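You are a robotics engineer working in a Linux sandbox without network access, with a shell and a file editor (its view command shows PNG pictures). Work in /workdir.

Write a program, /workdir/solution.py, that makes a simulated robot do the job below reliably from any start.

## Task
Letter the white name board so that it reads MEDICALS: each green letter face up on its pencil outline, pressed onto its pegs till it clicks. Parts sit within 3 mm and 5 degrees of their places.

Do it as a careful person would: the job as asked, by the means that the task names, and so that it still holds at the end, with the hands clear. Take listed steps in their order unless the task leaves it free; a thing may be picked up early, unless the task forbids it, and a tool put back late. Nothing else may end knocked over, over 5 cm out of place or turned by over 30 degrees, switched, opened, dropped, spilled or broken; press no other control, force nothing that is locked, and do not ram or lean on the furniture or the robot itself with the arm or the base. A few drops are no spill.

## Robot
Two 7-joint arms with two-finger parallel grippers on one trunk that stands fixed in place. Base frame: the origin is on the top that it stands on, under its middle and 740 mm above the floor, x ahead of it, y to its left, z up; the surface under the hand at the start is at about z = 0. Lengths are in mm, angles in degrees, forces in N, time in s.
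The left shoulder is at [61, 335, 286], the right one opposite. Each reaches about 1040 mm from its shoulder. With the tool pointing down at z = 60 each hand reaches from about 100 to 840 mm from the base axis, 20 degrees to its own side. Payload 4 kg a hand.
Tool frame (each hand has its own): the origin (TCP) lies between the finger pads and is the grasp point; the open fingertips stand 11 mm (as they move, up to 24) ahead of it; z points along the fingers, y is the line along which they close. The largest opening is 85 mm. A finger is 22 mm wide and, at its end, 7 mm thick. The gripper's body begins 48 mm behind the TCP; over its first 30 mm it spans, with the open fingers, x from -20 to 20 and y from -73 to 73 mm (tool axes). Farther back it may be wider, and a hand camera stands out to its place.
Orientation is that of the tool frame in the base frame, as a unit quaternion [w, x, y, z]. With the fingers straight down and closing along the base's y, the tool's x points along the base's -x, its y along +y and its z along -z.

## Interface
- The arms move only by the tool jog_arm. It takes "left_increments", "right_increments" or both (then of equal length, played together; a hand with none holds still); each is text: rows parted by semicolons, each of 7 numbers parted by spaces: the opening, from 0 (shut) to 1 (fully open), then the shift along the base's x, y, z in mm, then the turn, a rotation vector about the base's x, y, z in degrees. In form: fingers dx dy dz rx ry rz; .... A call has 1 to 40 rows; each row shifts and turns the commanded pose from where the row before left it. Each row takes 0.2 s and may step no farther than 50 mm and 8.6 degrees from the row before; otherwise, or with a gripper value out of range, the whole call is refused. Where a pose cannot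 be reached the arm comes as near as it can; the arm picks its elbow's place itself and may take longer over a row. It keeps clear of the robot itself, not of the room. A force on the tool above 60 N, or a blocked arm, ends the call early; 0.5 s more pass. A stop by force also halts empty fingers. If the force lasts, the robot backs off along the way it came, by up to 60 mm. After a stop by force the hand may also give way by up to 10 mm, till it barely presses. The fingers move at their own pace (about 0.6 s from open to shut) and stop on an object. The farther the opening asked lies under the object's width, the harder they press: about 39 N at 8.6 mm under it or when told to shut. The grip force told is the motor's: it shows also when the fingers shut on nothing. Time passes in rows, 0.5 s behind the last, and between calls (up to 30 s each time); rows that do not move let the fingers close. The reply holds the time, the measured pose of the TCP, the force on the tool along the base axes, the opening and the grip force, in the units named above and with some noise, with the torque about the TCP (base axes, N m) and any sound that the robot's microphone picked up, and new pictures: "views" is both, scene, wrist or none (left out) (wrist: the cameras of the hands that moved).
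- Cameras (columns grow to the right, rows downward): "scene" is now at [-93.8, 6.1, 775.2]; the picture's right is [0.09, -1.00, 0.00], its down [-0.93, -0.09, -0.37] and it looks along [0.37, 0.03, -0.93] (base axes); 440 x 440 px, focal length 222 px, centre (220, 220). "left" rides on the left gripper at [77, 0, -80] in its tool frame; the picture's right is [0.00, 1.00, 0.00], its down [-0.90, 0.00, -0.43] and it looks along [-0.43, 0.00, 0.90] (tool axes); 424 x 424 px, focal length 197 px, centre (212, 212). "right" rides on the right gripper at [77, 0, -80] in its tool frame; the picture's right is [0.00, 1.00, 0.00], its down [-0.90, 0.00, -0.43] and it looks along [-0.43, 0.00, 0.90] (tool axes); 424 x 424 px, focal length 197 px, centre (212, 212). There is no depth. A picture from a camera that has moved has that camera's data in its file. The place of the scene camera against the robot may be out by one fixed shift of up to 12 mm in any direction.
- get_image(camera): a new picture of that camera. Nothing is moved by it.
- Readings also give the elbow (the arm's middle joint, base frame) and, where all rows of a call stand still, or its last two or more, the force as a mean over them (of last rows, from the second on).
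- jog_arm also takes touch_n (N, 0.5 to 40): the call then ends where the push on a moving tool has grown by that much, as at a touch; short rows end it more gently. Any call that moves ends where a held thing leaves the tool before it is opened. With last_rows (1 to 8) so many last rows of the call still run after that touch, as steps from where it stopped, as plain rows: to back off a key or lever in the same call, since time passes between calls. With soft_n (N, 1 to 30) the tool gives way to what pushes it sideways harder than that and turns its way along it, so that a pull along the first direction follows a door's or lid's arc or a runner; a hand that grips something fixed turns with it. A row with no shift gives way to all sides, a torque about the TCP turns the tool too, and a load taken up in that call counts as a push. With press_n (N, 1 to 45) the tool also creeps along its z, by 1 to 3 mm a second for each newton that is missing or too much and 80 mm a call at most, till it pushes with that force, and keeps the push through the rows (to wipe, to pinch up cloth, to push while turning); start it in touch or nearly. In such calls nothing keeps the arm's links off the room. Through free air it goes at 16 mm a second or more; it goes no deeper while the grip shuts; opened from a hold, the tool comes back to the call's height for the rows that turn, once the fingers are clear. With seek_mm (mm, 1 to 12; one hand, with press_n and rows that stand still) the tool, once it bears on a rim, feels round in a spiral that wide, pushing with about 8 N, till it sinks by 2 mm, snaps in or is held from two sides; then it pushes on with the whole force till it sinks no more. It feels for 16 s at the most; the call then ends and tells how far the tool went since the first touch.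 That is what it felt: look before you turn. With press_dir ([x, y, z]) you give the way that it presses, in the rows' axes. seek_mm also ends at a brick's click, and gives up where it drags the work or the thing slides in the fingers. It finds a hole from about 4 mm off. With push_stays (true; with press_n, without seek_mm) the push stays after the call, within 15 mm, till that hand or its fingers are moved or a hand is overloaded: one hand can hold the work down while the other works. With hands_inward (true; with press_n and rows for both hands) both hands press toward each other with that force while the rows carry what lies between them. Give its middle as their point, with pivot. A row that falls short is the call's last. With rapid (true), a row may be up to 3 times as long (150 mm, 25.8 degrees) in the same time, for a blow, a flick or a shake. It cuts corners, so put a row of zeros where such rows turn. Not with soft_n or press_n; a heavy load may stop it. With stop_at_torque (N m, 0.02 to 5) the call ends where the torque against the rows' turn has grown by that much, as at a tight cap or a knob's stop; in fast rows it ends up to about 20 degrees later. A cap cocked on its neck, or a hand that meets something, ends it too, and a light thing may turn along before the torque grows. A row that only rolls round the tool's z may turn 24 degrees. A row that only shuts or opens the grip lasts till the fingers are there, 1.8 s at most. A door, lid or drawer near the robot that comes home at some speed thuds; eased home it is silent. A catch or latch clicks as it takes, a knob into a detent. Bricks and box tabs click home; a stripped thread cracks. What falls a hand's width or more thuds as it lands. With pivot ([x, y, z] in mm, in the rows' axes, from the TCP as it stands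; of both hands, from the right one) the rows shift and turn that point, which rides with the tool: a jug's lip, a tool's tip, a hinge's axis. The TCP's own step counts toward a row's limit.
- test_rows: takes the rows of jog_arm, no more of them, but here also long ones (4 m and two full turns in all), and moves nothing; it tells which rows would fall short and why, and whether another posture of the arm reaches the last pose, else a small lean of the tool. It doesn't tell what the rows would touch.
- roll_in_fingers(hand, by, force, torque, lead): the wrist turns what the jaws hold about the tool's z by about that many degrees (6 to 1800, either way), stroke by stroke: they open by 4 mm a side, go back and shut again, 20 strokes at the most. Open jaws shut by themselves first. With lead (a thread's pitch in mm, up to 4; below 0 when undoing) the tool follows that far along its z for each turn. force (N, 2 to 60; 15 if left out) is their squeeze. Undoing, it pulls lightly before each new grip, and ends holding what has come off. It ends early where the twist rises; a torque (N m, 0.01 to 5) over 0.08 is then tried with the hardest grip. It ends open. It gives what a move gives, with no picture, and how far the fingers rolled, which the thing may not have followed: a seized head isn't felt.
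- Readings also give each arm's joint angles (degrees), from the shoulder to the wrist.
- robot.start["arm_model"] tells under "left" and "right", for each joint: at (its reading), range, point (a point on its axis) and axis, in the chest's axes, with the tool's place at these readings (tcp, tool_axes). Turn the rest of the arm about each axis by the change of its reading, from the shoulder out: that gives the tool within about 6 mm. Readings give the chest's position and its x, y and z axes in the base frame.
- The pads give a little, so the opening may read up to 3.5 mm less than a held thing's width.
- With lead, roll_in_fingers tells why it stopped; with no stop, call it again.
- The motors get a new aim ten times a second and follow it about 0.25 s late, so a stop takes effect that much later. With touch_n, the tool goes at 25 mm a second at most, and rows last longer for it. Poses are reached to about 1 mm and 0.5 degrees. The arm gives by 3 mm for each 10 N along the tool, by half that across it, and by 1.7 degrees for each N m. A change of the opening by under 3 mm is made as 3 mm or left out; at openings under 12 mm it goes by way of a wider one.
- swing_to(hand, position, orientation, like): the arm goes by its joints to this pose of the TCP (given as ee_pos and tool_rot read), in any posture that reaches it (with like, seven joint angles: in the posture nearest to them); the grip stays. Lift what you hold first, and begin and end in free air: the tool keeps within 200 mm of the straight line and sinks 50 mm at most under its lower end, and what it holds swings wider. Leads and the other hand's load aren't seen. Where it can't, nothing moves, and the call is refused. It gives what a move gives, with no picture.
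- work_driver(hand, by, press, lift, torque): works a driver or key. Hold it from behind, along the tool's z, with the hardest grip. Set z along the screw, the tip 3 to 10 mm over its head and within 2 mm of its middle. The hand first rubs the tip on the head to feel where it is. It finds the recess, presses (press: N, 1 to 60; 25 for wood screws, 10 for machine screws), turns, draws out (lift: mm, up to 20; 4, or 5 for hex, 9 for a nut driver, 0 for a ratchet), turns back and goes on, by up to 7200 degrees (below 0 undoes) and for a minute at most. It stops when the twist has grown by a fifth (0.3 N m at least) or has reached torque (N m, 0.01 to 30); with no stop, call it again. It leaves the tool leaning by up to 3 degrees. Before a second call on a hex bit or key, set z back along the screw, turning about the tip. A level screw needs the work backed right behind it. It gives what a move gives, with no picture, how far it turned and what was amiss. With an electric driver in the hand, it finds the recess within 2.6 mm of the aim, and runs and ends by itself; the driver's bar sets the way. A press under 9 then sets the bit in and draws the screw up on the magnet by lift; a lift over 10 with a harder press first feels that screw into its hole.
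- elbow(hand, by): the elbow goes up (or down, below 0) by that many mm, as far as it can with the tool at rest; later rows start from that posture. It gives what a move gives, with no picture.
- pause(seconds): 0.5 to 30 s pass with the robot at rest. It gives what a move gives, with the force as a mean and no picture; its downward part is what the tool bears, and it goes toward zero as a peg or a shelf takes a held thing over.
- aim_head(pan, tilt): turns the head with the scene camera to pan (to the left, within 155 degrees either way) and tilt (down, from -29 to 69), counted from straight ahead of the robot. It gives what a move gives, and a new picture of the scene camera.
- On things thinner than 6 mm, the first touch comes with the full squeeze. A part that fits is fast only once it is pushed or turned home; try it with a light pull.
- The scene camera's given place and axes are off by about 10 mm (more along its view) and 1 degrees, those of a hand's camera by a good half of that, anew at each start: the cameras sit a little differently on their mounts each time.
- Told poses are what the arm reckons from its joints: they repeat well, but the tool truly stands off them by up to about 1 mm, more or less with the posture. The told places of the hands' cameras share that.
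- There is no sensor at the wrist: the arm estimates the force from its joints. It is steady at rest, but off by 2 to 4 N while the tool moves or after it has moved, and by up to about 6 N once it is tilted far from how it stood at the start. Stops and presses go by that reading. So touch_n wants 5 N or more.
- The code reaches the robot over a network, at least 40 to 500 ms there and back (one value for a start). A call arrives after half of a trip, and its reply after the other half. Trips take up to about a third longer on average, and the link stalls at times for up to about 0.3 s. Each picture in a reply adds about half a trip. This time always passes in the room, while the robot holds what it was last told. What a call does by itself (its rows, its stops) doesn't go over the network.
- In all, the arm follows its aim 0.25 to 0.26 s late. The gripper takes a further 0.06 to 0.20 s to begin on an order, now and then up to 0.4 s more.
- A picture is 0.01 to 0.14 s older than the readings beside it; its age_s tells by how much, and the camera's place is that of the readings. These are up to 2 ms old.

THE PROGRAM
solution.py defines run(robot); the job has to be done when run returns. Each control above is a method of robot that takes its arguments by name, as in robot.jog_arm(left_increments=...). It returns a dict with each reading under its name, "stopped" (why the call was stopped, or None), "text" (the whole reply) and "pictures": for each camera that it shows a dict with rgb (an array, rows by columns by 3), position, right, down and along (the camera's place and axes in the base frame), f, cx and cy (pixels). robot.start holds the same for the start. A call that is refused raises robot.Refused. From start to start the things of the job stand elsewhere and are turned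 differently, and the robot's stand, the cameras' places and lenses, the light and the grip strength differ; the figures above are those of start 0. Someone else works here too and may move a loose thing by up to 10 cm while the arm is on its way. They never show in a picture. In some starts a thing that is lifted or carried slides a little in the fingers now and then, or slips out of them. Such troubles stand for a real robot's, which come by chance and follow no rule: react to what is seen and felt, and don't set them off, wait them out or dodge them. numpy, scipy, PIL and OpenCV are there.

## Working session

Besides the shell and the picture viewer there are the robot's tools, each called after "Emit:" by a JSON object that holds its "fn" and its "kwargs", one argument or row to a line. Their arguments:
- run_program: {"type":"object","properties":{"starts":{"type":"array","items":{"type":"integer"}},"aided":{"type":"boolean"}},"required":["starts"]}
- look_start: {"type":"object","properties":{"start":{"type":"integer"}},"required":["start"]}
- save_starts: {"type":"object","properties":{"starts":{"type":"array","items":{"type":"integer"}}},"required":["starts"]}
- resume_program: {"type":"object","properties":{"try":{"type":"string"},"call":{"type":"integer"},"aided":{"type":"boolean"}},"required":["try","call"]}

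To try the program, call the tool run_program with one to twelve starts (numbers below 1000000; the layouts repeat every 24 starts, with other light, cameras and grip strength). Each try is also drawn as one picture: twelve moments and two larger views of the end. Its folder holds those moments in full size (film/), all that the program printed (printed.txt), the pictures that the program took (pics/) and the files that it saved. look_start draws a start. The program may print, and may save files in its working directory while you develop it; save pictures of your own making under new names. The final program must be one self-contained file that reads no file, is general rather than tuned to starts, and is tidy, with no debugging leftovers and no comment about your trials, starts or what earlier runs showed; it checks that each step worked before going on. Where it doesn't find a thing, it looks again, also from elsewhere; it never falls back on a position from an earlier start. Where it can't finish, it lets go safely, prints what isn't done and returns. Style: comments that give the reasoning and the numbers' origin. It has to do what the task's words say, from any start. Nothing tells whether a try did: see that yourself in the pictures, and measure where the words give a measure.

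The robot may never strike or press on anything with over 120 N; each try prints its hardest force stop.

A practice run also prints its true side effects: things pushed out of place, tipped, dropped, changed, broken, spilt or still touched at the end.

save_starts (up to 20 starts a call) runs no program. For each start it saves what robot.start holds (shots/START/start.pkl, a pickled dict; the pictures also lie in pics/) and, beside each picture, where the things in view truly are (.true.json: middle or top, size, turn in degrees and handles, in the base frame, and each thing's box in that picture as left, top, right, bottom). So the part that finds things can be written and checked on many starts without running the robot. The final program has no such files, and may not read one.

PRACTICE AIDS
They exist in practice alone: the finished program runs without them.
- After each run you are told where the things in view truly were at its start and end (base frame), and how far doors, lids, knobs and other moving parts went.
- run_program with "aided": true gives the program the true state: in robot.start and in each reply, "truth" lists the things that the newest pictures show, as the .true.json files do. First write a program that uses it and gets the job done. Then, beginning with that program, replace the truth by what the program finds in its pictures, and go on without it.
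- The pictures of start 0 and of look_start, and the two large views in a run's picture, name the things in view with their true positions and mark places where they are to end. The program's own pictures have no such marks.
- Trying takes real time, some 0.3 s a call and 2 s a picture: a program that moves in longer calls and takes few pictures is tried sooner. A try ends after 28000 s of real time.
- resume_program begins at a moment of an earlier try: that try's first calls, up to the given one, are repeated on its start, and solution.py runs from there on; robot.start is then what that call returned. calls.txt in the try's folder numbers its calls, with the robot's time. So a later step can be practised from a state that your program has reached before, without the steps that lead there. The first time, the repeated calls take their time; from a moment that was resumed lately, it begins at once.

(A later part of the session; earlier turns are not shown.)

```bash
cd /workdir; mkdir -p dev; cat > dev/list.py <<'E'
import json,glob,pickle
import numpy as np, cv2
for s in range(24):
    T={}
    for c in ['scene','left','right']:
        for t in json.load(open(f'shots/{s}/pics/000_{c}.true.json'))['things']:
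            T[t['name']]=t
    d=pickle.load(open(f'shots/{s}/start.pkl','rb'))
    print('== start',s,d['left_ee_pos'],d['right_ee_pos'],d['head pan, tilt'],d['chest position'],d['pictures']['scene']['f'],d['pictures']['left']['f'],d['pictures']['left']['rgb'].shape)
    for n,t in T.items():
        if n.startswith('letter') or n=='name board':
            print('   ',n,t['centre'],t['size'],t['yaw'],t['tilt'],t['foot_top_z'])
    print('    others',[(n,t['centre'][:2]) for n,t in T.items() if not(n.startswith('letter') or n=='name board')])
E
python3 dev/list.py
```

```text
== start 0 [535.7, 90.8, 303.2] [442.4, -315.8, 251.7] [5.3, 68.3] [-0.1, -0.1, 285.8] 222.5 196.7 (424, 424, 3)
    name board [206.0, -38.0, 13.0] [470.0, 140.0, 25.0] -83.0 0 [0.0, 25.0]
    letter m [402.0, -133.0, 8.0] [52.0, 54.0, 16.0] 145.0 0 [0.0, 16.0]
    letter e [546.0, -142.0, 8.0] [38.0, 54.0, 16.0] -65.0 0 [0.0, 16.0]
    letter d [331.0, 397.0, 8.0] [44.0, 54.0, 16.0] 163.0 0 [0.0, 16.0]
    letter i [349.0, -5.0, 7.0] [13.0, 54.0, 16.0] 163.0 90 [0.0, 13.0]
    letter c [357.0, -275.0, 8.0] [43.0, 54.0, 16.0] 60.0 0 [0.0, 16.0]
    letter a [453.0, -248.0, 8.0] [50.0, 54.0, 16.0] -30.0 0 [0.0, 16.0]
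    letter l [424.0, 125.0, 8.0] [36.0, 54.0, 16.0] 94.0 0 [0.0, 16.0]
    letter s [509.0, 89.0, 8.0] [40.0, 53.0, 16.0] -1.0 0 [0.0, 16.0]
    others [('cross screwdriver', [348.0, -405.0]), ('steel parts dish', [640.0, -20.0]), ('spring clamp', [670.0, 181.0]), ('name slat', [468.0, -540.0]), ('hours slat', [406.0, -550.0]), ('insulating tape', [660.0, -190.0]), ('door sign board', [293.0, -590.0])]
== start 1 [478.6, 342.3, 256.7] [439.0, -137.2, 261.6] [2.3, 62.6] [-0.0, -0.1, 285.8] 202.7 196.7 (424, 424, 3)
    name board [269.0, 60.0, 13.0] [470.0, 140.0, 25.0] 83.0 0 [0.0, 25.0]
    letter m [503.0, 210.0, 8.0] [52.0, 54.0, 16.0] 151.0 0 [0.0, 16.0]
    letter e [421.0, 13.0, 8.0] [38.0, 54.0, 16.0] -88.0 0 [0.0, 16.0]
    letter d [552.0, 322.0, 8.0] [44.0, 54.0, 16.0] -45.0 0 [0.0, 16.0]
    letter i [449.0, -178.0, 7.0] [13.0, 54.0, 16.0] -23.0 90 [0.0, 13.0]
    letter c [519.0, -190.0, 8.0] [43.0, 54.0, 16.0] 8.0 0 [0.0, 16.0]
    letter a [499.0, 104.0, 8.0] [50.0, 54.0, 16.0] 130.0 0 [0.0, 16.0]
    letter l [335.0, 377.0, 8.0] [36.0, 54.0, 16.0] 116.0 0 [0.0, 16.0]
    letter s [442.0, 385.0, 8.0] [40.0, 53.0, 16.0] -108.0 0 [0.0, 16.0]
    others [('cross screwdriver', [348.0, -305.0]), ('duct tape', [640.0, 480.0]), ('spring clamp', [670.0, 281.0]), ('insulating tape', [660.0, -90.0]), ('steel parts dish', [640.0, 80.0]), ('name slat', [468.0, -440.0]), ('hours slat', [406.0, -450.0])]
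== start 2 [430.7, 162.8, 339.0] [478.8, -257.9, 303.1] [2.6, 58.1] [0.0, 0.0, 285.7] 209.1 196.7 (424, 424, 3)
    name board [251.0, -33.0, 13.0] [470.0, 140.0, 25.0] 85.0 0 [0.0, 25.0]
    letter m [531.0, -101.0, 8.0] [52.0, 54.0, 16.0] -169.0 0 [0.0, 16.0]
    letter e [400.0, -118.0, 8.0] [38.0, 54.0, 16.0] -93.0 0 [0.0, 16.0]
    letter d [412.0, 359.0, 8.0] [44.0, 54.0, 16.0] -6.0 0 [0.0, 16.0]
    letter i [454.0, -238.0, 7.0] [13.0, 54.0, 16.0] 131.0 90 [0.0, 13.0]
    letter c [442.0, -23.0, 8.0] [43.0, 54.0, 16.0] -54.0 0 [0.0, 16.0]
    letter a [412.0, 77.0, 8.0] [50.0, 54.0, 16.0] -148.0 0 [0.0, 16.0]
    letter l [280.0, 282.0, 8.0] [36.0, 54.0, 16.0] -149.0 0 [0.0, 16.0]
    letter s [487.0, 269.0, 8.0] [40.0, 53.0, 16.0] -137.0 0 [0.0, 16.0]
    others [('cross screwdriver', [348.0, -305.0]), ('name slat', [468.0, -440.0]), ('hours slat', [406.0, -450.0]), ('leaflet', [632.0, -530.0]), ('insulating tape', [660.0, -90.0]), ('steel parts dish', [640.0, 80.0]), ('door sign board', [293.0, -490.0])]
== start 3 [437.9, 140.8, 322.3] [468.8, -275.1, 340.2] [-3.2, 68.8] [0.0, 0.2, 285.8] 187.3 196.7 (424, 424, 3)
    name board [274.0, -15.0, 13.0] [470.0, 140.0, 25.0] -84.0 0 [0.0, 25.0]
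    letter m [415.0, 202.0, 8.0] [52.0, 54.0, 16.0] -174.0 0 [0.0, 16.0]
    letter e [465.0, -206.0, 8.0] [38.0, 54.0, 16.0] -166.0 0 [0.0, 16.0]
    letter d [510.0, -101.0, 8.0] [44.0, 54.0, 16.0] 77.0 0 [0.0, 16.0]
    letter i [574.0, -185.0, 7.0] [13.0, 54.0, 16.0] 26.0 90 [0.0, 13.0]
    letter c [436.0, -327.0, 8.0] [43.0, 54.0, 16.0] 115.0 0 [0.0, 16.0]
    letter a [462.0, 25.0, 8.0] [50.0, 54.0, 16.0] -127.0 0 [0.0, 16.0]
    letter l [261.0, 310.0, 8.0] [36.0, 54.0, 16.0] -6.0 0 [0.0, 16.0]
    letter s [439.0, 281.0, 8.0] [40.0, 53.0, 16.0] 22.0 0 [0.0, 16.0]
    others [('cross screwdriver', [348.0, -405.0]), ('spring clamp', [670.0, 181.0]), ('insulating tape', [660.0, -190.0]), ('steel parts dish', [640.0, -20.0]), ('name slat', [468.0, -540.0]), ('duct tape', [640.0, 380.0]), ('hours slat', [406.0, -550.0])]
== start 4 [490.6, 233.6, 253.9] [491.5, -231.6, 296.6] [12.0, 68.8] [0.0, 0.1, 285.9] 202.5 196.7 (424, 424, 3)
    name board [223.0, 19.0, 13.0] [470.0, 140.0, 25.0] -93.0 0 [0.0, 25.0]
    letter m [497.0, -152.0, 8.0] [52.0, 54.0, 16.0] 3.0 0 [0.0, 16.0]
    letter e [363.0, -183.0, 8.0] [38.0, 54.0, 16.0] 113.0 0 [0.0, 16.0]
    letter d [429.0, 217.0, 8.0] [44.0, 54.0, 16.0] 1.0 0 [0.0, 16.0]
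    letter i [464.0, -245.0, 7.0] [13.0, 54.0, 16.0] -103.0 90 [0.0, 13.0]
    letter c [387.0, -297.0, 8.0] [43.0, 54.0, 16.0] 98.0 0 [0.0, 16.0]
    letter a [400.0, 45.0, 8.0] [50.0, 54.0, 16.0] -29.0 0 [0.0, 16.0]
    letter l [161.0, 347.0, 8.0] [36.0, 54.0, 16.0] 12.0 0 [0.0, 16.0]
    letter s [405.0, 315.0, 8.0] [40.0, 53.0, 16.0] -95.0 0 [0.0, 16.0]
    others [('spring clamp', [620.0, 231.0]), ('duct tape', [590.0, 430.0]), ('insulating tape', [610.0, -140.0]), ('steel parts dish', [590.0, 30.0]), ('cross screwdriver', [298.0, -355.0]), ('name slat', [418.0, -490.0]), ('leaflet', [582.0, -580.0])]
== start 5 [486.9, 394.9, 240.5] [375.2, -27.3, 330.1] [9.5, 62.5] [-0.1, 0.0, 285.7] 183.3 196.7 (424, 424, 3)
    name board [213.0, 52.0, 13.0] [470.0, 140.0, 25.0] -93.0 0 [0.0, 25.0]
    letter m [348.0, -143.0, 8.0] [52.0, 54.0, 16.0] -176.0 0 [0.0, 16.0]
    letter e [553.0, -84.0, 8.0] [38.0, 54.0, 16.0] 20.0 0 [0.0, 16.0]
    letter d [354.0, 378.0, 8.0] [44.0, 54.0, 16.0] 0.0 0 [0.0, 16.0]
    letter i [409.0, 11.0, 7.0] [13.0, 54.0, 16.0] -9.0 90 [0.0, 13.0]
    letter c [485.0, -231.0, 8.0] [43.0, 54.0, 16.0] -5.0 0 [0.0, 16.0]
    letter a [370.0, 111.0, 8.0] [50.0, 54.0, 16.0] -154.0 0 [0.0, 16.0]
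    letter l [511.0, 272.0, 8.0] [36.0, 54.0, 16.0] 82.0 0 [0.0, 16.0]
    letter s [372.0, 509.0, 8.0] [40.0, 53.0, 16.0] -179.0 0 [0.0, 16.0]
    others [('duct tape', [640.0, 480.0]), ('spring clamp', [670.0, 281.0]), ('steel parts dish', [640.0, 80.0]), ('cross screwdriver', [348.0, -305.0]), ('insulating tape', [660.0, -90.0])]
== start 6 [489.4, 236.0, 240.8] [473.6, -266.6, 345.3] [0.1, 63.7] [0.1, 0.2, 285.7] 169.3 196.7 (424, 424, 3)
    name board [280.0, 78.0, 13.0] [470.0, 140.0, 25.0] -85.0 0 [0.0, 25.0]
    letter m [429.0, 55.0, 8.0] [52.0, 54.0, 16.0] -121.0 0 [0.0, 16.0]
    letter e [520.0, 47.0, 8.0] [38.0, 54.0, 16.0] -171.0 0 [0.0, 16.0]
    letter d [521.0, 202.0, 8.0] [44.0, 54.0, 16.0] 108.0 0 [0.0, 16.0]
    letter i [563.0, -245.0, 7.0] [13.0, 54.0, 16.0] -168.0 90 [0.0, 13.0]
    letter c [549.0, -81.0, 8.0] [43.0, 54.0, 16.0] 118.0 0 [0.0, 16.0]
    letter a [418.0, -171.0, 8.0] [50.0, 54.0, 16.0] -16.0 0 [0.0, 16.0]
    letter l [479.0, 387.0, 8.0] [36.0, 54.0, 16.0] -157.0 0 [0.0, 16.0]
    letter s [447.0, 156.0, 8.0] [40.0, 53.0, 16.0] -180.0 0 [0.0, 16.0]
    others [('spring clamp', [670.0, 281.0]), ('steel parts dish', [640.0, 80.0]), ('cross screwdriver', [348.0, -305.0]), ('duct tape', [640.0, 480.0]), ('name slat', [468.0, -440.0]), ('hours slat', [406.0, -450.0]), ('leaflet', [632.0, -530.0])]
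== start 7 [584.2, 83.4, 248.9] [507.6, -523.9, 260.5] [2.8, 53.4] [0.0, 0.1, 285.8] 183.4 196.7 (424, 424, 3)
    name board [215.0, -39.0, 13.0] [470.0, 140.0, 25.0] -91.0 0 [0.0, 25.0]
    letter m [403.0, 122.0, 8.0] [52.0, 54.0, 16.0] 8.0 0 [0.0, 16.0]
    letter e [377.0, -175.0, 8.0] [38.0, 54.0, 16.0] -155.0 0 [0.0, 16.0]
    letter d [463.0, -71.0, 8.0] [44.0, 54.0, 16.0] -27.0 0 [0.0, 16.0]
    letter i [322.0, -334.0, 7.0] [13.0, 54.0, 16.0] -74.0 90 [0.0, 13.0]
    letter c [439.0, -257.0, 8.0] [43.0, 54.0, 16.0] 172.0 0 [0.0, 16.0]
    letter a [378.0, -85.0, 8.0] [50.0, 54.0, 16.0] -118.0 0 [0.0, 16.0]
    letter l [346.0, 270.0, 8.0] [36.0, 54.0, 16.0] 46.0 0 [0.0, 16.0]
    letter s [352.0, 3.0, 8.0] [40.0, 53.0, 16.0] -26.0 0 [0.0, 16.0]
    others [('spring clamp', [620.0, 131.0]), ('leaflet', [582.0, -680.0]), ('name slat', [418.0, -590.0]), ('steel parts dish', [590.0, -70.0]), ('hours slat', [356.0, -600.0]), ('cross screwdriver', [298.0, -455.0]), ('duct tape', [590.0, 330.0])]
== start 8 [424.3, 461.6, 319.3] [452.7, 80.4, 290.3] [28.2, 47.5] [-0.1, 0.0, 285.8] 164.5 196.7 (424, 424, 3)
    name board [536.0, 535.0, 13.0] [470.0, 140.0, 25.0] -150.0 0 [0.0, 25.0]
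    letter m [930.0, 702.0, 8.0] [52.0, 54.0, 16.0] -177.0 0 [0.0, 16.0]
    letter e [707.0, 165.0, 8.0] [38.0, 54.0, 16.0] -64.0 0 [0.0, 16.0]
    letter d [735.0, 286.0, 8.0] [44.0, 54.0, 16.0] -180.0 0 [0.0, 16.0]
    letter i [597.0, 234.0, 7.0] [13.0, 54.0, 16.0] 59.0 90 [0.0, 13.0]
    letter c [589.0, 126.0, 8.0] [43.0, 54.0, 16.0] 57.0 0 [0.0, 16.0]
    letter a [680.0, 379.0, 8.0] [50.0, 54.0, 16.0] -108.0 0 [0.0, 16.0]
    letter l [808.0, 570.0, 8.0] [36.0, 54.0, 16.0] 127.0 0 [0.0, 16.0]
    letter s [770.0, 443.0, 8.0] [40.0, 53.0, 16.0] -171.0 0 [0.0, 16.0]
    others [('cross screwdriver', [384.0, 175.0]), ('name slat', [373.0, -6.0]), ('hours slat', [322.0, 31.0]), ('leaflet', [425.0, -185.0]), ('door sign board', [214.0, 83.0]), ('end bar', [243.0, -137.0]), ('insulating tape', [757.0, 106.0])]
== start 9 [443.9, 313.4, 287.4] [447.8, -101.7, 286.3] [6.5, 63.9] [-0.1, -0.0, 285.9] 189.3 196.7 (424, 424, 3)
    name board [201.0, 4.0, 13.0] [470.0, 140.0, 25.0] -77.0 0 [0.0, 25.0]
    letter m [453.0, 391.0, 8.0] [52.0, 54.0, 16.0] 153.0 0 [0.0, 16.0]
    letter e [500.0, 42.0, 8.0] [38.0, 54.0, 16.0] 2.0 0 [0.0, 16.0]
    letter d [372.0, 66.0, 8.0] [44.0, 54.0, 16.0] -144.0 0 [0.0, 16.0]
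    letter i [527.0, 141.0, 7.0] [13.0, 54.0, 16.0] -27.0 90 [0.0, 13.0]
    letter c [419.0, -237.0, 8.0] [43.0, 54.0, 16.0] 173.0 0 [0.0, 16.0]
    letter a [444.0, -77.0, 8.0] [50.0, 54.0, 16.0] -104.0 0 [0.0, 16.0]
    letter l [383.0, 285.0, 8.0] [36.0, 54.0, 16.0] 59.0 0 [0.0, 16.0]
    letter s [400.0, 178.0, 8.0] [40.0, 53.0, 16.0] 19.0 0 [0.0, 16.0]
    others [('duct tape', [640.0, 380.0]), ('steel parts dish', [640.0, -20.0]), ('insulating tape', [660.0, -190.0]), ('spring clamp', [670.0, 181.0]), ('cross screwdriver', [348.0, -405.0])]
== start 10 [387.4, 428.4, 300.2] [370.7, 65.5, 282.0] [36.7, 43.0] [0.1, -0.2, 285.8] 208.4 196.7 (424, 424, 3)
    name board [555.0, 581.0, 13.0] [470.0, 140.0, 25.0] -153.0 0 [0.0, 25.0]
    letter m [597.0, 265.0, 8.0] [52.0, 54.0, 16.0] -66.0 0 [0.0, 16.0]
    letter e [521.0, 184.0, 8.0] [38.0, 54.0, 16.0] -127.0 0 [0.0, 16.0]
    letter d [977.0, 608.0, 8.0] [44.0, 54.0, 16.0] 52.0 0 [0.0, 16.0]
    letter i [722.0, 159.0, 7.0] [13.0, 54.0, 16.0] 126.0 90 [0.0, 13.0]
    letter c [689.0, 415.0, 8.0] [43.0, 54.0, 16.0] -145.0 0 [0.0, 16.0]
    letter a [758.0, 469.0, 8.0] [50.0, 54.0, 16.0] 8.0 0 [0.0, 16.0]
    letter l [874.0, 559.0, 8.0] [36.0, 54.0, 16.0] 111.0 0 [0.0, 16.0]
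    letter s [781.0, 328.0, 8.0] [40.0, 53.0, 16.0] -52.0 0 [0.0, 16.0]
    others [('hours slat', [322.0, 31.0]), ('name slat', [373.0, -6.0]), ('cross screwdriver', [384.0, 175.0]), ('door sign board', [214.0, 83.0]), ('leaflet', [425.0, -185.0]), ('shutter', [202.0, -89.0]), ('end bar', [243.0, -137.0])]
== start 11 [432.7, 155.1, 343.4] [501.0, -210.3, 247.8] [13.0, 57.6] [0.0, -0.0, 286.0] 210.6 196.7 (424, 424, 3)
    name board [263.0, 112.0, 13.0] [470.0, 140.0, 25.0] -91.0 0 [0.0, 25.0]
    letter m [409.0, 177.0, 8.0] [52.0, 54.0, 16.0] -25.0 0 [0.0, 16.0]
    letter e [348.0, -172.0, 8.0] [38.0, 54.0, 16.0] 116.0 0 [0.0, 16.0]
    letter d [495.0, 338.0, 8.0] [44.0, 54.0, 16.0] -90.0 0 [0.0, 16.0]
    letter i [494.0, -102.0, 7.0] [13.0, 54.0, 16.0] 178.0 90 [0.0, 13.0]
    letter c [600.0, -151.0, 8.0] [43.0, 54.0, 16.0] -109.0 0 [0.0, 16.0]
    letter a [427.0, 88.0, 8.0] [50.0, 54.0, 16.0] -69.0 0 [0.0, 16.0]
    letter l [423.0, 392.0, 8.0] [36.0, 54.0, 16.0] 88.0 0 [0.0, 16.0]
    letter s [427.0, -44.0, 8.0] [40.0, 53.0, 16.0] -57.0 0 [0.0, 16.0]
    others [('cross screwdriver', [348.0, -255.0]), ('name slat', [468.0, -390.0]), ('hours slat', [406.0, -400.0]), ('insulating tape', [660.0, -40.0]), ('leaflet', [632.0, -480.0]), ('door sign board', [293.0, -440.0]), ('steel parts dish', [640.0, 130.0])]
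== start 12 [419.7, 188.2, 311.5] [439.6, -137.1, 326.0] [-1.9, 61.2] [-0.1, 0.1, 285.9] 171.3 196.7 (424, 424, 3)
    name board [230.0, -31.0, 13.0] [470.0, 140.0, 25.0] 94.0 0 [0.0, 25.0]
    letter m [395.0, -130.0, 8.0] [52.0, 54.0, 16.0] -13.0 0 [0.0, 16.0]
    letter e [470.0, -211.0, 8.0] [38.0, 54.0, 16.0] -85.0 0 [0.0, 16.0]
    letter d [212.0, 308.0, 8.0] [44.0, 54.0, 16.0] 101.0 0 [0.0, 16.0]
    letter i [494.0, -43.0, 7.0] [13.0, 54.0, 16.0] -126.0 90 [0.0, 13.0]
    letter c [564.0, -314.0, 8.0] [43.0, 54.0, 16.0] 166.0 0 [0.0, 16.0]
    letter a [518.0, 253.0, 8.0] [50.0, 54.0, 16.0] -124.0 0 [0.0, 16.0]
    letter l [305.0, 317.0, 8.0] [36.0, 54.0, 16.0] -169.0 0 [0.0, 16.0]
    letter s [424.0, 180.0, 8.0] [40.0, 53.0, 16.0] -20.0 0 [0.0, 16.0]
    others [('insulating tape', [660.0, -190.0]), ('steel parts dish', [640.0, -20.0]), ('spring clamp', [670.0, 181.0]), ('duct tape', [640.0, 380.0]), ('cross screwdriver', [348.0, -405.0])]
== start 13 [490.6, 234.3, 281.5] [440.7, -132.4, 255.8] [1.9, 65.3] [-0.1, -0.3, 285.8] 176.1 196.7 (424, 424, 3)
    name board [166.0, 24.0, 13.0] [470.0, 140.0, 25.0] 98.0 0 [0.0, 25.0]
    letter m [284.0, 404.0, 8.0] [52.0, 54.0, 16.0] 158.0 0 [0.0, 16.0]
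    letter e [269.0, -289.0, 8.0] [38.0, 54.0, 16.0] 128.0 0 [0.0, 16.0]
    letter d [472.0, 182.0, 8.0] [44.0, 54.0, 16.0] 50.0 0 [0.0, 16.0]
    letter i [400.0, -165.0, 7.0] [13.0, 54.0, 16.0] -87.0 90 [0.0, 13.0]
    letter c [421.0, -245.0, 8.0] [43.0, 54.0, 16.0] 90.0 0 [0.0, 16.0]
    letter a [350.0, 125.0, 8.0] [50.0, 54.0, 16.0] -162.0 0 [0.0, 16.0]
    letter l [390.0, 229.0, 8.0] [36.0, 54.0, 16.0] 163.0 0 [0.0, 16.0]
    letter s [171.0, 316.0, 8.0] [40.0, 53.0, 16.0] 22.0 0 [0.0, 16.0]
    others [('insulating tape', [610.0, -140.0]), ('spring clamp', [620.0, 231.0]), ('steel parts dish', [590.0, 30.0]), ('duct tape', [590.0, 430.0]), ('cross screwdriver', [298.0, -355.0]), ('name slat', [418.0, -490.0])]
== start 14 [537.1, 82.4, 300.4] [460.6, -288.3, 309.3] [-1.0, 54.6] [0.0, -0.0, 285.9] 166.4 196.7 (424, 424, 3)
    name board [269.0, -48.0, 13.0] [470.0, 140.0, 25.0] -87.0 0 [0.0, 25.0]
    letter m [421.0, 28.0, 8.0] [52.0, 54.0, 16.0] -128.0 0 [0.0, 16.0]
    letter e [506.0, -153.0, 8.0] [38.0, 54.0, 16.0] -89.0 0 [0.0, 16.0]
    letter d [536.0, 204.0, 8.0] [44.0, 54.0, 16.0] -130.0 0 [0.0, 16.0]
    letter i [435.0, -166.0, 7.0] [13.0, 54.0, 16.0] 15.0 90 [0.0, 13.0]
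    letter c [469.0, -287.0, 8.0] [43.0, 54.0, 16.0] 113.0 0 [0.0, 16.0]
    letter a [507.0, -74.0, 8.0] [50.0, 54.0, 16.0] 166.0 0 [0.0, 16.0]
    letter l [399.0, 230.0, 8.0] [36.0, 54.0, 16.0] -65.0 0 [0.0, 16.0]
    letter s [432.0, 115.0, 8.0] [40.0, 53.0, 16.0] -2.0 0 [0.0, 16.0]
    others [('steel parts dish', [640.0, -20.0]), ('spring clamp', [670.0, 181.0]), ('cross screwdriver', [348.0, -405.0]), ('insulating tape', [660.0, -190.0]), ('name slat', [468.0, -540.0]), ('hours slat', [406.0, -550.0]), ('duct tape', [640.0, 380.0])]
== start 15 [453.9, 73.8, 350.3] [355.4, -291.2, 348.1] [2.4, 64.7] [0.0, -0.0, 286.0] 223.5 196.7 (424, 424, 3)
    name board [294.0, -94.0, 13.0] [470.0, 140.0, 25.0] -89.0 0 [0.0, 25.0]
    letter m [396.0, 203.0, 8.0] [52.0, 54.0, 16.0] 45.0 0 [0.0, 16.0]
    letter e [519.0, -106.0, 8.0] [38.0, 54.0, 16.0] -97.0 0 [0.0, 16.0]
    letter d [328.0, 350.0, 8.0] [44.0, 54.0, 16.0] 127.0 0 [0.0, 16.0]
    letter i [430.0, -209.0, 7.0] [13.0, 54.0, 16.0] 159.0 90 [0.0, 13.0]
    letter c [437.0, -304.0, 8.0] [43.0, 54.0, 16.0] 66.0 0 [0.0, 16.0]
    letter a [569.0, -313.0, 8.0] [50.0, 54.0, 16.0] 143.0 0 [0.0, 16.0]
    letter l [442.0, 52.0, 8.0] [36.0, 54.0, 16.0] 176.0 0 [0.0, 16.0]
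    letter s [441.0, 324.0, 8.0] [40.0, 53.0, 16.0] 156.0 0 [0.0, 16.0]
    others [('cross screwdriver', [348.0, -405.0]), ('steel parts dish', [640.0, -20.0]), ('spring clamp', [670.0, 181.0]), ('hours slat', [406.0, -550.0]), ('name slat', [468.0, -540.0])]
== start 16 [477.1, 323.4, 250.2] [448.3, -101.7, 269.9] [16.5, 54.0] [-0.1, 0.0, 285.7] 194.1 196.7 (424, 424, 3)
    name board [274.0, 111.0, 13.0] [470.0, 140.0, 25.0] -93.0 0 [0.0, 25.0]
    letter m [417.0, 158.0, 8.0] [52.0, 54.0, 16.0] -108.0 0 [0.0, 16.0]
    letter e [456.0, -29.0, 8.0] [38.0, 54.0, 16.0] 65.0 0 [0.0, 16.0]
    letter d [505.0, 244.0, 8.0] [44.0, 54.0, 16.0] 73.0 0 [0.0, 16.0]
    letter i [410.0, 66.0, 7.0] [13.0, 54.0, 16.0] -170.0 90 [0.0, 13.0]
    letter c [373.0, -184.0, 8.0] [43.0, 54.0, 16.0] 151.0 0 [0.0, 16.0]
    letter a [491.0, -123.0, 8.0] [50.0, 54.0, 16.0] -155.0 0 [0.0, 16.0]
    letter l [474.0, 463.0, 8.0] [36.0, 54.0, 16.0] 160.0 0 [0.0, 16.0]
    letter s [427.0, 287.0, 8.0] [40.0, 53.0, 16.0] -152.0 0 [0.0, 16.0]
    others [('spring clamp', [670.0, 331.0]), ('cross screwdriver', [348.0, -255.0]), ('insulating tape', [660.0, -40.0]), ('steel parts dish', [640.0, 130.0]), ('duct tape', [640.0, 530.0]), ('name slat', [468.0, -390.0]), ('hours slat', [406.0, -400.0])]
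== start 17 [478.4, 257.6, 281.6] [432.0, -157.4, 300.7] [4.3, 60.1] [-0.0, -0.1, 285.9] 206.8 196.7 (424, 424, 3)
    name board [177.0, -14.0, 13.0] [470.0, 140.0, 25.0] -81.0 0 [0.0, 25.0]
    letter m [512.0, 180.0, 8.0] [52.0, 54.0, 16.0] -165.0 0 [0.0, 16.0]
    letter e [408.0, -227.0, 8.0] [38.0, 54.0, 16.0] -61.0 0 [0.0, 16.0]
    letter d [514.0, -50.0, 8.0] [44.0, 54.0, 16.0] -100.0 0 [0.0, 16.0]
    letter i [425.0, -28.0, 7.0] [13.0, 54.0, 16.0] 45.0 90 [0.0, 13.0]
    letter c [340.0, -7.0, 8.0] [43.0, 54.0, 16.0] 93.0 0 [0.0, 16.0]
    letter a [357.0, 96.0, 8.0] [50.0, 54.0, 16.0] 102.0 0 [0.0, 16.0]
    letter l [330.0, 285.0, 8.0] [36.0, 54.0, 16.0] -53.0 0 [0.0, 16.0]
    letter s [475.0, 358.0, 8.0] [40.0, 53.0, 16.0] 109.0 0 [0.0, 16.0]
    others [('duct tape', [640.0, 380.0]), ('spring clamp', [670.0, 181.0]), ('insulating tape', [660.0, -190.0]), ('steel parts dish', [640.0, -20.0]), ('cross screwdriver', [348.0, -405.0])]
== start 18 [506.4, 197.7, 272.6] [483.6, -248.4, 305.0] [14.4, 68.8] [0.0, 0.0, 286.0] 218.8 196.7 (424, 424, 3)
    name board [241.0, 51.0, 13.0] [470.0, 140.0, 25.0] -91.0 0 [0.0, 25.0]
    letter m [490.0, 201.0, 8.0] [52.0, 54.0, 16.0] 32.0 0 [0.0, 16.0]
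    letter e [518.0, -191.0, 8.0] [38.0, 54.0, 16.0] 109.0 0 [0.0, 16.0]
    letter d [420.0, 312.0, 8.0] [44.0, 54.0, 16.0] -179.0 0 [0.0, 16.0]
    letter i [461.0, -113.0, 7.0] [13.0, 54.0, 16.0] -4.0 90 [0.0, 13.0]
    letter c [234.0, -243.0, 8.0] [43.0, 54.0, 16.0] 36.0 0 [0.0, 16.0]
    letter a [356.0, -130.0, 8.0] [50.0, 54.0, 16.0] -176.0 0 [0.0, 16.0]
    letter l [229.0, 424.0, 8.0] [36.0, 54.0, 16.0] -95.0 0 [0.0, 16.0]
    letter s [427.0, 92.0, 8.0] [40.0, 53.0, 16.0] -59.0 0 [0.0, 16.0]
    others [('spring clamp', [620.0, 231.0]), ('steel parts dish', [590.0, 30.0]), ('insulating tape', [610.0, -140.0]), ('duct tape', [590.0, 430.0]), ('cross screwdriver', [298.0, -355.0]), ('name slat', [418.0, -490.0]), ('leaflet', [582.0, -580.0])]
== start 19 [476.6, 261.3, 347.6] [420.0, -186.9, 326.7] [-1.7, 61.9] [0.0, 0.0, 285.7] 165.7 196.7 (424, 424, 3)
    name board [179.0, 25.0, 13.0] [470.0, 140.0, 25.0] -90.0 0 [0.0, 25.0]
    letter m [322.0, 78.0, 8.0] [52.0, 54.0, 16.0] -85.0 0 [0.0, 16.0]
    letter e [343.0, -145.0, 8.0] [38.0, 54.0, 16.0] 11.0 0 [0.0, 16.0]
    letter d [259.0, 345.0, 8.0] [44.0, 54.0, 16.0] 31.0 0 [0.0, 16.0]
    letter i [407.0, 27.0, 7.0] [13.0, 54.0, 16.0] -32.0 90 [0.0, 13.0]
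    letter c [336.0, -242.0, 8.0] [43.0, 54.0, 16.0] -109.0 0 [0.0, 16.0]
    letter a [368.0, -51.0, 8.0] [50.0, 54.0, 16.0] -84.0 0 [0.0, 16.0]
    letter l [333.0, 278.0, 8.0] [36.0, 54.0, 16.0] 176.0 0 [0.0, 16.0]
    letter s [430.0, 163.0, 8.0] [40.0, 53.0, 16.0] -161.0 0 [0.0, 16.0]
    others [('insulating tape', [560.0, -140.0]), ('spring clamp', [570.0, 231.0]), ('duct tape', [540.0, 430.0]), ('cross screwdriver', [248.0, -355.0]), ('steel parts dish', [540.0, 30.0]), ('name slat', [368.0, -490.0])]
== start 20 [438.9, 137.4, 316.9] [462.4, -286.2, 344.4] [-8.3, 58.2] [-0.1, 0.1, 285.9] 205.0 196.7 (424, 424, 3)
    name board [211.0, -53.0, 13.0] [470.0, 140.0, 25.0] 88.0 0 [0.0, 25.0]
    letter m [407.0, -202.0, 8.0] [52.0, 54.0, 16.0] 39.0 0 [0.0, 16.0]
    letter e [367.0, -25.0, 8.0] [38.0, 54.0, 16.0] 92.0 0 [0.0, 16.0]
    letter d [360.0, 180.0, 8.0] [44.0, 54.0, 16.0] 170.0 0 [0.0, 16.0]
    letter i [200.0, -360.0, 7.0] [13.0, 54.0, 16.0] 116.0 90 [0.0, 13.0]
    letter c [338.0, -288.0, 8.0] [43.0, 54.0, 16.0] 116.0 0 [0.0, 16.0]
    letter a [336.0, -104.0, 8.0] [50.0, 54.0, 16.0] -77.0 0 [0.0, 16.0]
    letter l [464.0, 64.0, 8.0] [36.0, 54.0, 16.0] -164.0 0 [0.0, 16.0]
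    letter s [326.0, 319.0, 8.0] [40.0, 53.0, 16.0] 145.0 0 [0.0, 16.0]
    others [('spring clamp', [570.0, 131.0]), ('insulating tape', [560.0, -240.0]), ('duct tape', [540.0, 330.0]), ('steel parts dish', [540.0, -70.0]), ('cross screwdriver', [248.0, -455.0])]
== start 21 [389.2, 245.3, 338.8] [450.4, -91.9, 314.2] [16.8, 67.0] [-0.1, 0.1, 285.7] 194.8 196.7 (424, 424, 3)
    name board [237.0, 93.0, 13.0] [470.0, 140.0, 25.0] -80.0 0 [0.0, 25.0]
    letter m [455.0, 107.0, 8.0] [52.0, 54.0, 16.0] -62.0 0 [0.0, 16.0]
    letter e [447.0, -155.0, 8.0] [38.0, 54.0, 16.0] -170.0 0 [0.0, 16.0]
    letter d [483.0, 291.0, 8.0] [44.0, 54.0, 16.0] 27.0 0 [0.0, 16.0]
    letter i [497.0, 17.0, 7.0] [13.0, 54.0, 16.0] -146.0 90 [0.0, 13.0]
    letter c [559.0, -170.0, 8.0] [43.0, 54.0, 16.0] 77.0 0 [0.0, 16.0]
    letter a [397.0, -20.0, 8.0] [50.0, 54.0, 16.0] 129.0 0 [0.0, 16.0]
    letter l [336.0, 439.0, 8.0] [36.0, 54.0, 16.0] -99.0 0 [0.0, 16.0]
    letter s [435.0, 201.0, 8.0] [40.0, 53.0, 16.0] 138.0 0 [0.0, 16.0]
    others [('insulating tape', [660.0, -90.0]), ('cross screwdriver', [348.0, -305.0]), ('steel parts dish', [640.0, 80.0]), ('spring clamp', [670.0, 281.0])]
== start 22 [447.0, 107.9, 248.9] [503.9, -324.4, 256.1] [4.4, 55.8] [-0.0, 0.1, 285.9] 198.6 196.7 (424, 424, 3)
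    name board [255.0, -87.0, 13.0] [470.0, 140.0, 25.0] 102.0 0 [0.0, 25.0]
    letter m [514.0, 48.0, 8.0] [52.0, 54.0, 16.0] -159.0 0 [0.0, 16.0]
    letter e [597.0, -274.0, 8.0] [38.0, 54.0, 16.0] -162.0 0 [0.0, 16.0]
    letter d [382.0, 351.0, 8.0] [44.0, 54.0, 16.0] -58.0 0 [0.0, 16.0]
    letter i [474.0, -85.0, 7.0] [13.0, 54.0, 16.0] -159.0 90 [0.0, 13.0]
    letter c [448.0, -326.0, 8.0] [43.0, 54.0, 16.0] 104.0 0 [0.0, 16.0]
    letter a [486.0, -206.0, 8.0] [50.0, 54.0, 16.0] 88.0 0 [0.0, 16.0]
    letter l [297.0, 242.0, 8.0] [36.0, 54.0, 16.0] 15.0 0 [0.0, 16.0]
    letter s [493.0, 189.0, 8.0] [40.0, 53.0, 16.0] -113.0 0 [0.0, 16.0]
    others [('cross screwdriver', [348.0, -405.0]), ('insulating tape', [660.0, -190.0]), ('steel parts dish', [640.0, -20.0]), ('name slat', [468.0, -540.0]), ('spring clamp', [670.0, 181.0]), ('hours slat', [406.0, -550.0]), ('leaflet', [632.0, -630.0])]
== start 23 [433.8, 154.0, 318.8] [498.8, -215.8, 244.3] [12.4, 50.9] [-0.1, 0.2, 285.9] 192.3 196.7 (424, 424, 3)
    name board [297.0, 134.0, 13.0] [470.0, 140.0, 25.0] -88.0 0 [0.0, 25.0]
    letter m [439.0, 88.0, 8.0] [52.0, 54.0, 16.0] -84.0 0 [0.0, 16.0]
    letter e [456.0, -178.0, 8.0] [38.0, 54.0, 16.0] 17.0 0 [0.0, 16.0]
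    letter d [517.0, 258.0, 8.0] [44.0, 54.0, 16.0] 153.0 0 [0.0, 16.0]
    letter i [284.0, -136.0, 7.0] [13.0, 54.0, 16.0] 104.0 90 [0.0, 13.0]
    letter c [494.0, 169.0, 8.0] [43.0, 54.0, 16.0] 91.0 0 [0.0, 16.0]
    letter a [461.0, -78.0, 8.0] [50.0, 54.0, 16.0] 172.0 0 [0.0, 16.0]
    letter l [428.0, 273.0, 8.0] [36.0, 54.0, 16.0] -67.0 0 [0.0, 16.0]
    letter s [450.0, 3.0, 8.0] [40.0, 53.0, 16.0] -166.0 0 [0.0, 16.0]
    others [('cross screwdriver', [348.0, -255.0]), ('name slat', [468.0, -390.0]), ('hours slat', [406.0, -400.0]), ('leaflet', [632.0, -480.0]), ('insulating tape', [660.0, -40.0]), ('steel parts dish', [640.0, 130.0]), ('door sign board', [293.0, -440.0])]
```

```bash
cd /workdir; cat > dev/mont.py <<'E'
import pickle, numpy as np, cv2
for g in range(4):
    ims=[]
    for s in range(g*6,g*6+6):
        d=pickle.load(open(f'shots/{s}/start.pkl','rb'))
        im=d['pictures']['scene']['rgb'][40:300,:,::-1].copy()
        im=cv2.resize(im,None,fx=2,fy=2,interpolation=cv2.INTER_CUBIC)
        cv2.putText(im,str(s),(5,25),0,1,(0,0,255),2)
        ims.append(im)
    cv2.imwrite(f'dev/m{g}.png',np.vstack([np.hstack(ims[i:i+2]) for i in (0,2,4)]))
E
python3 dev/mont.py
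```

```text
(no output)
```

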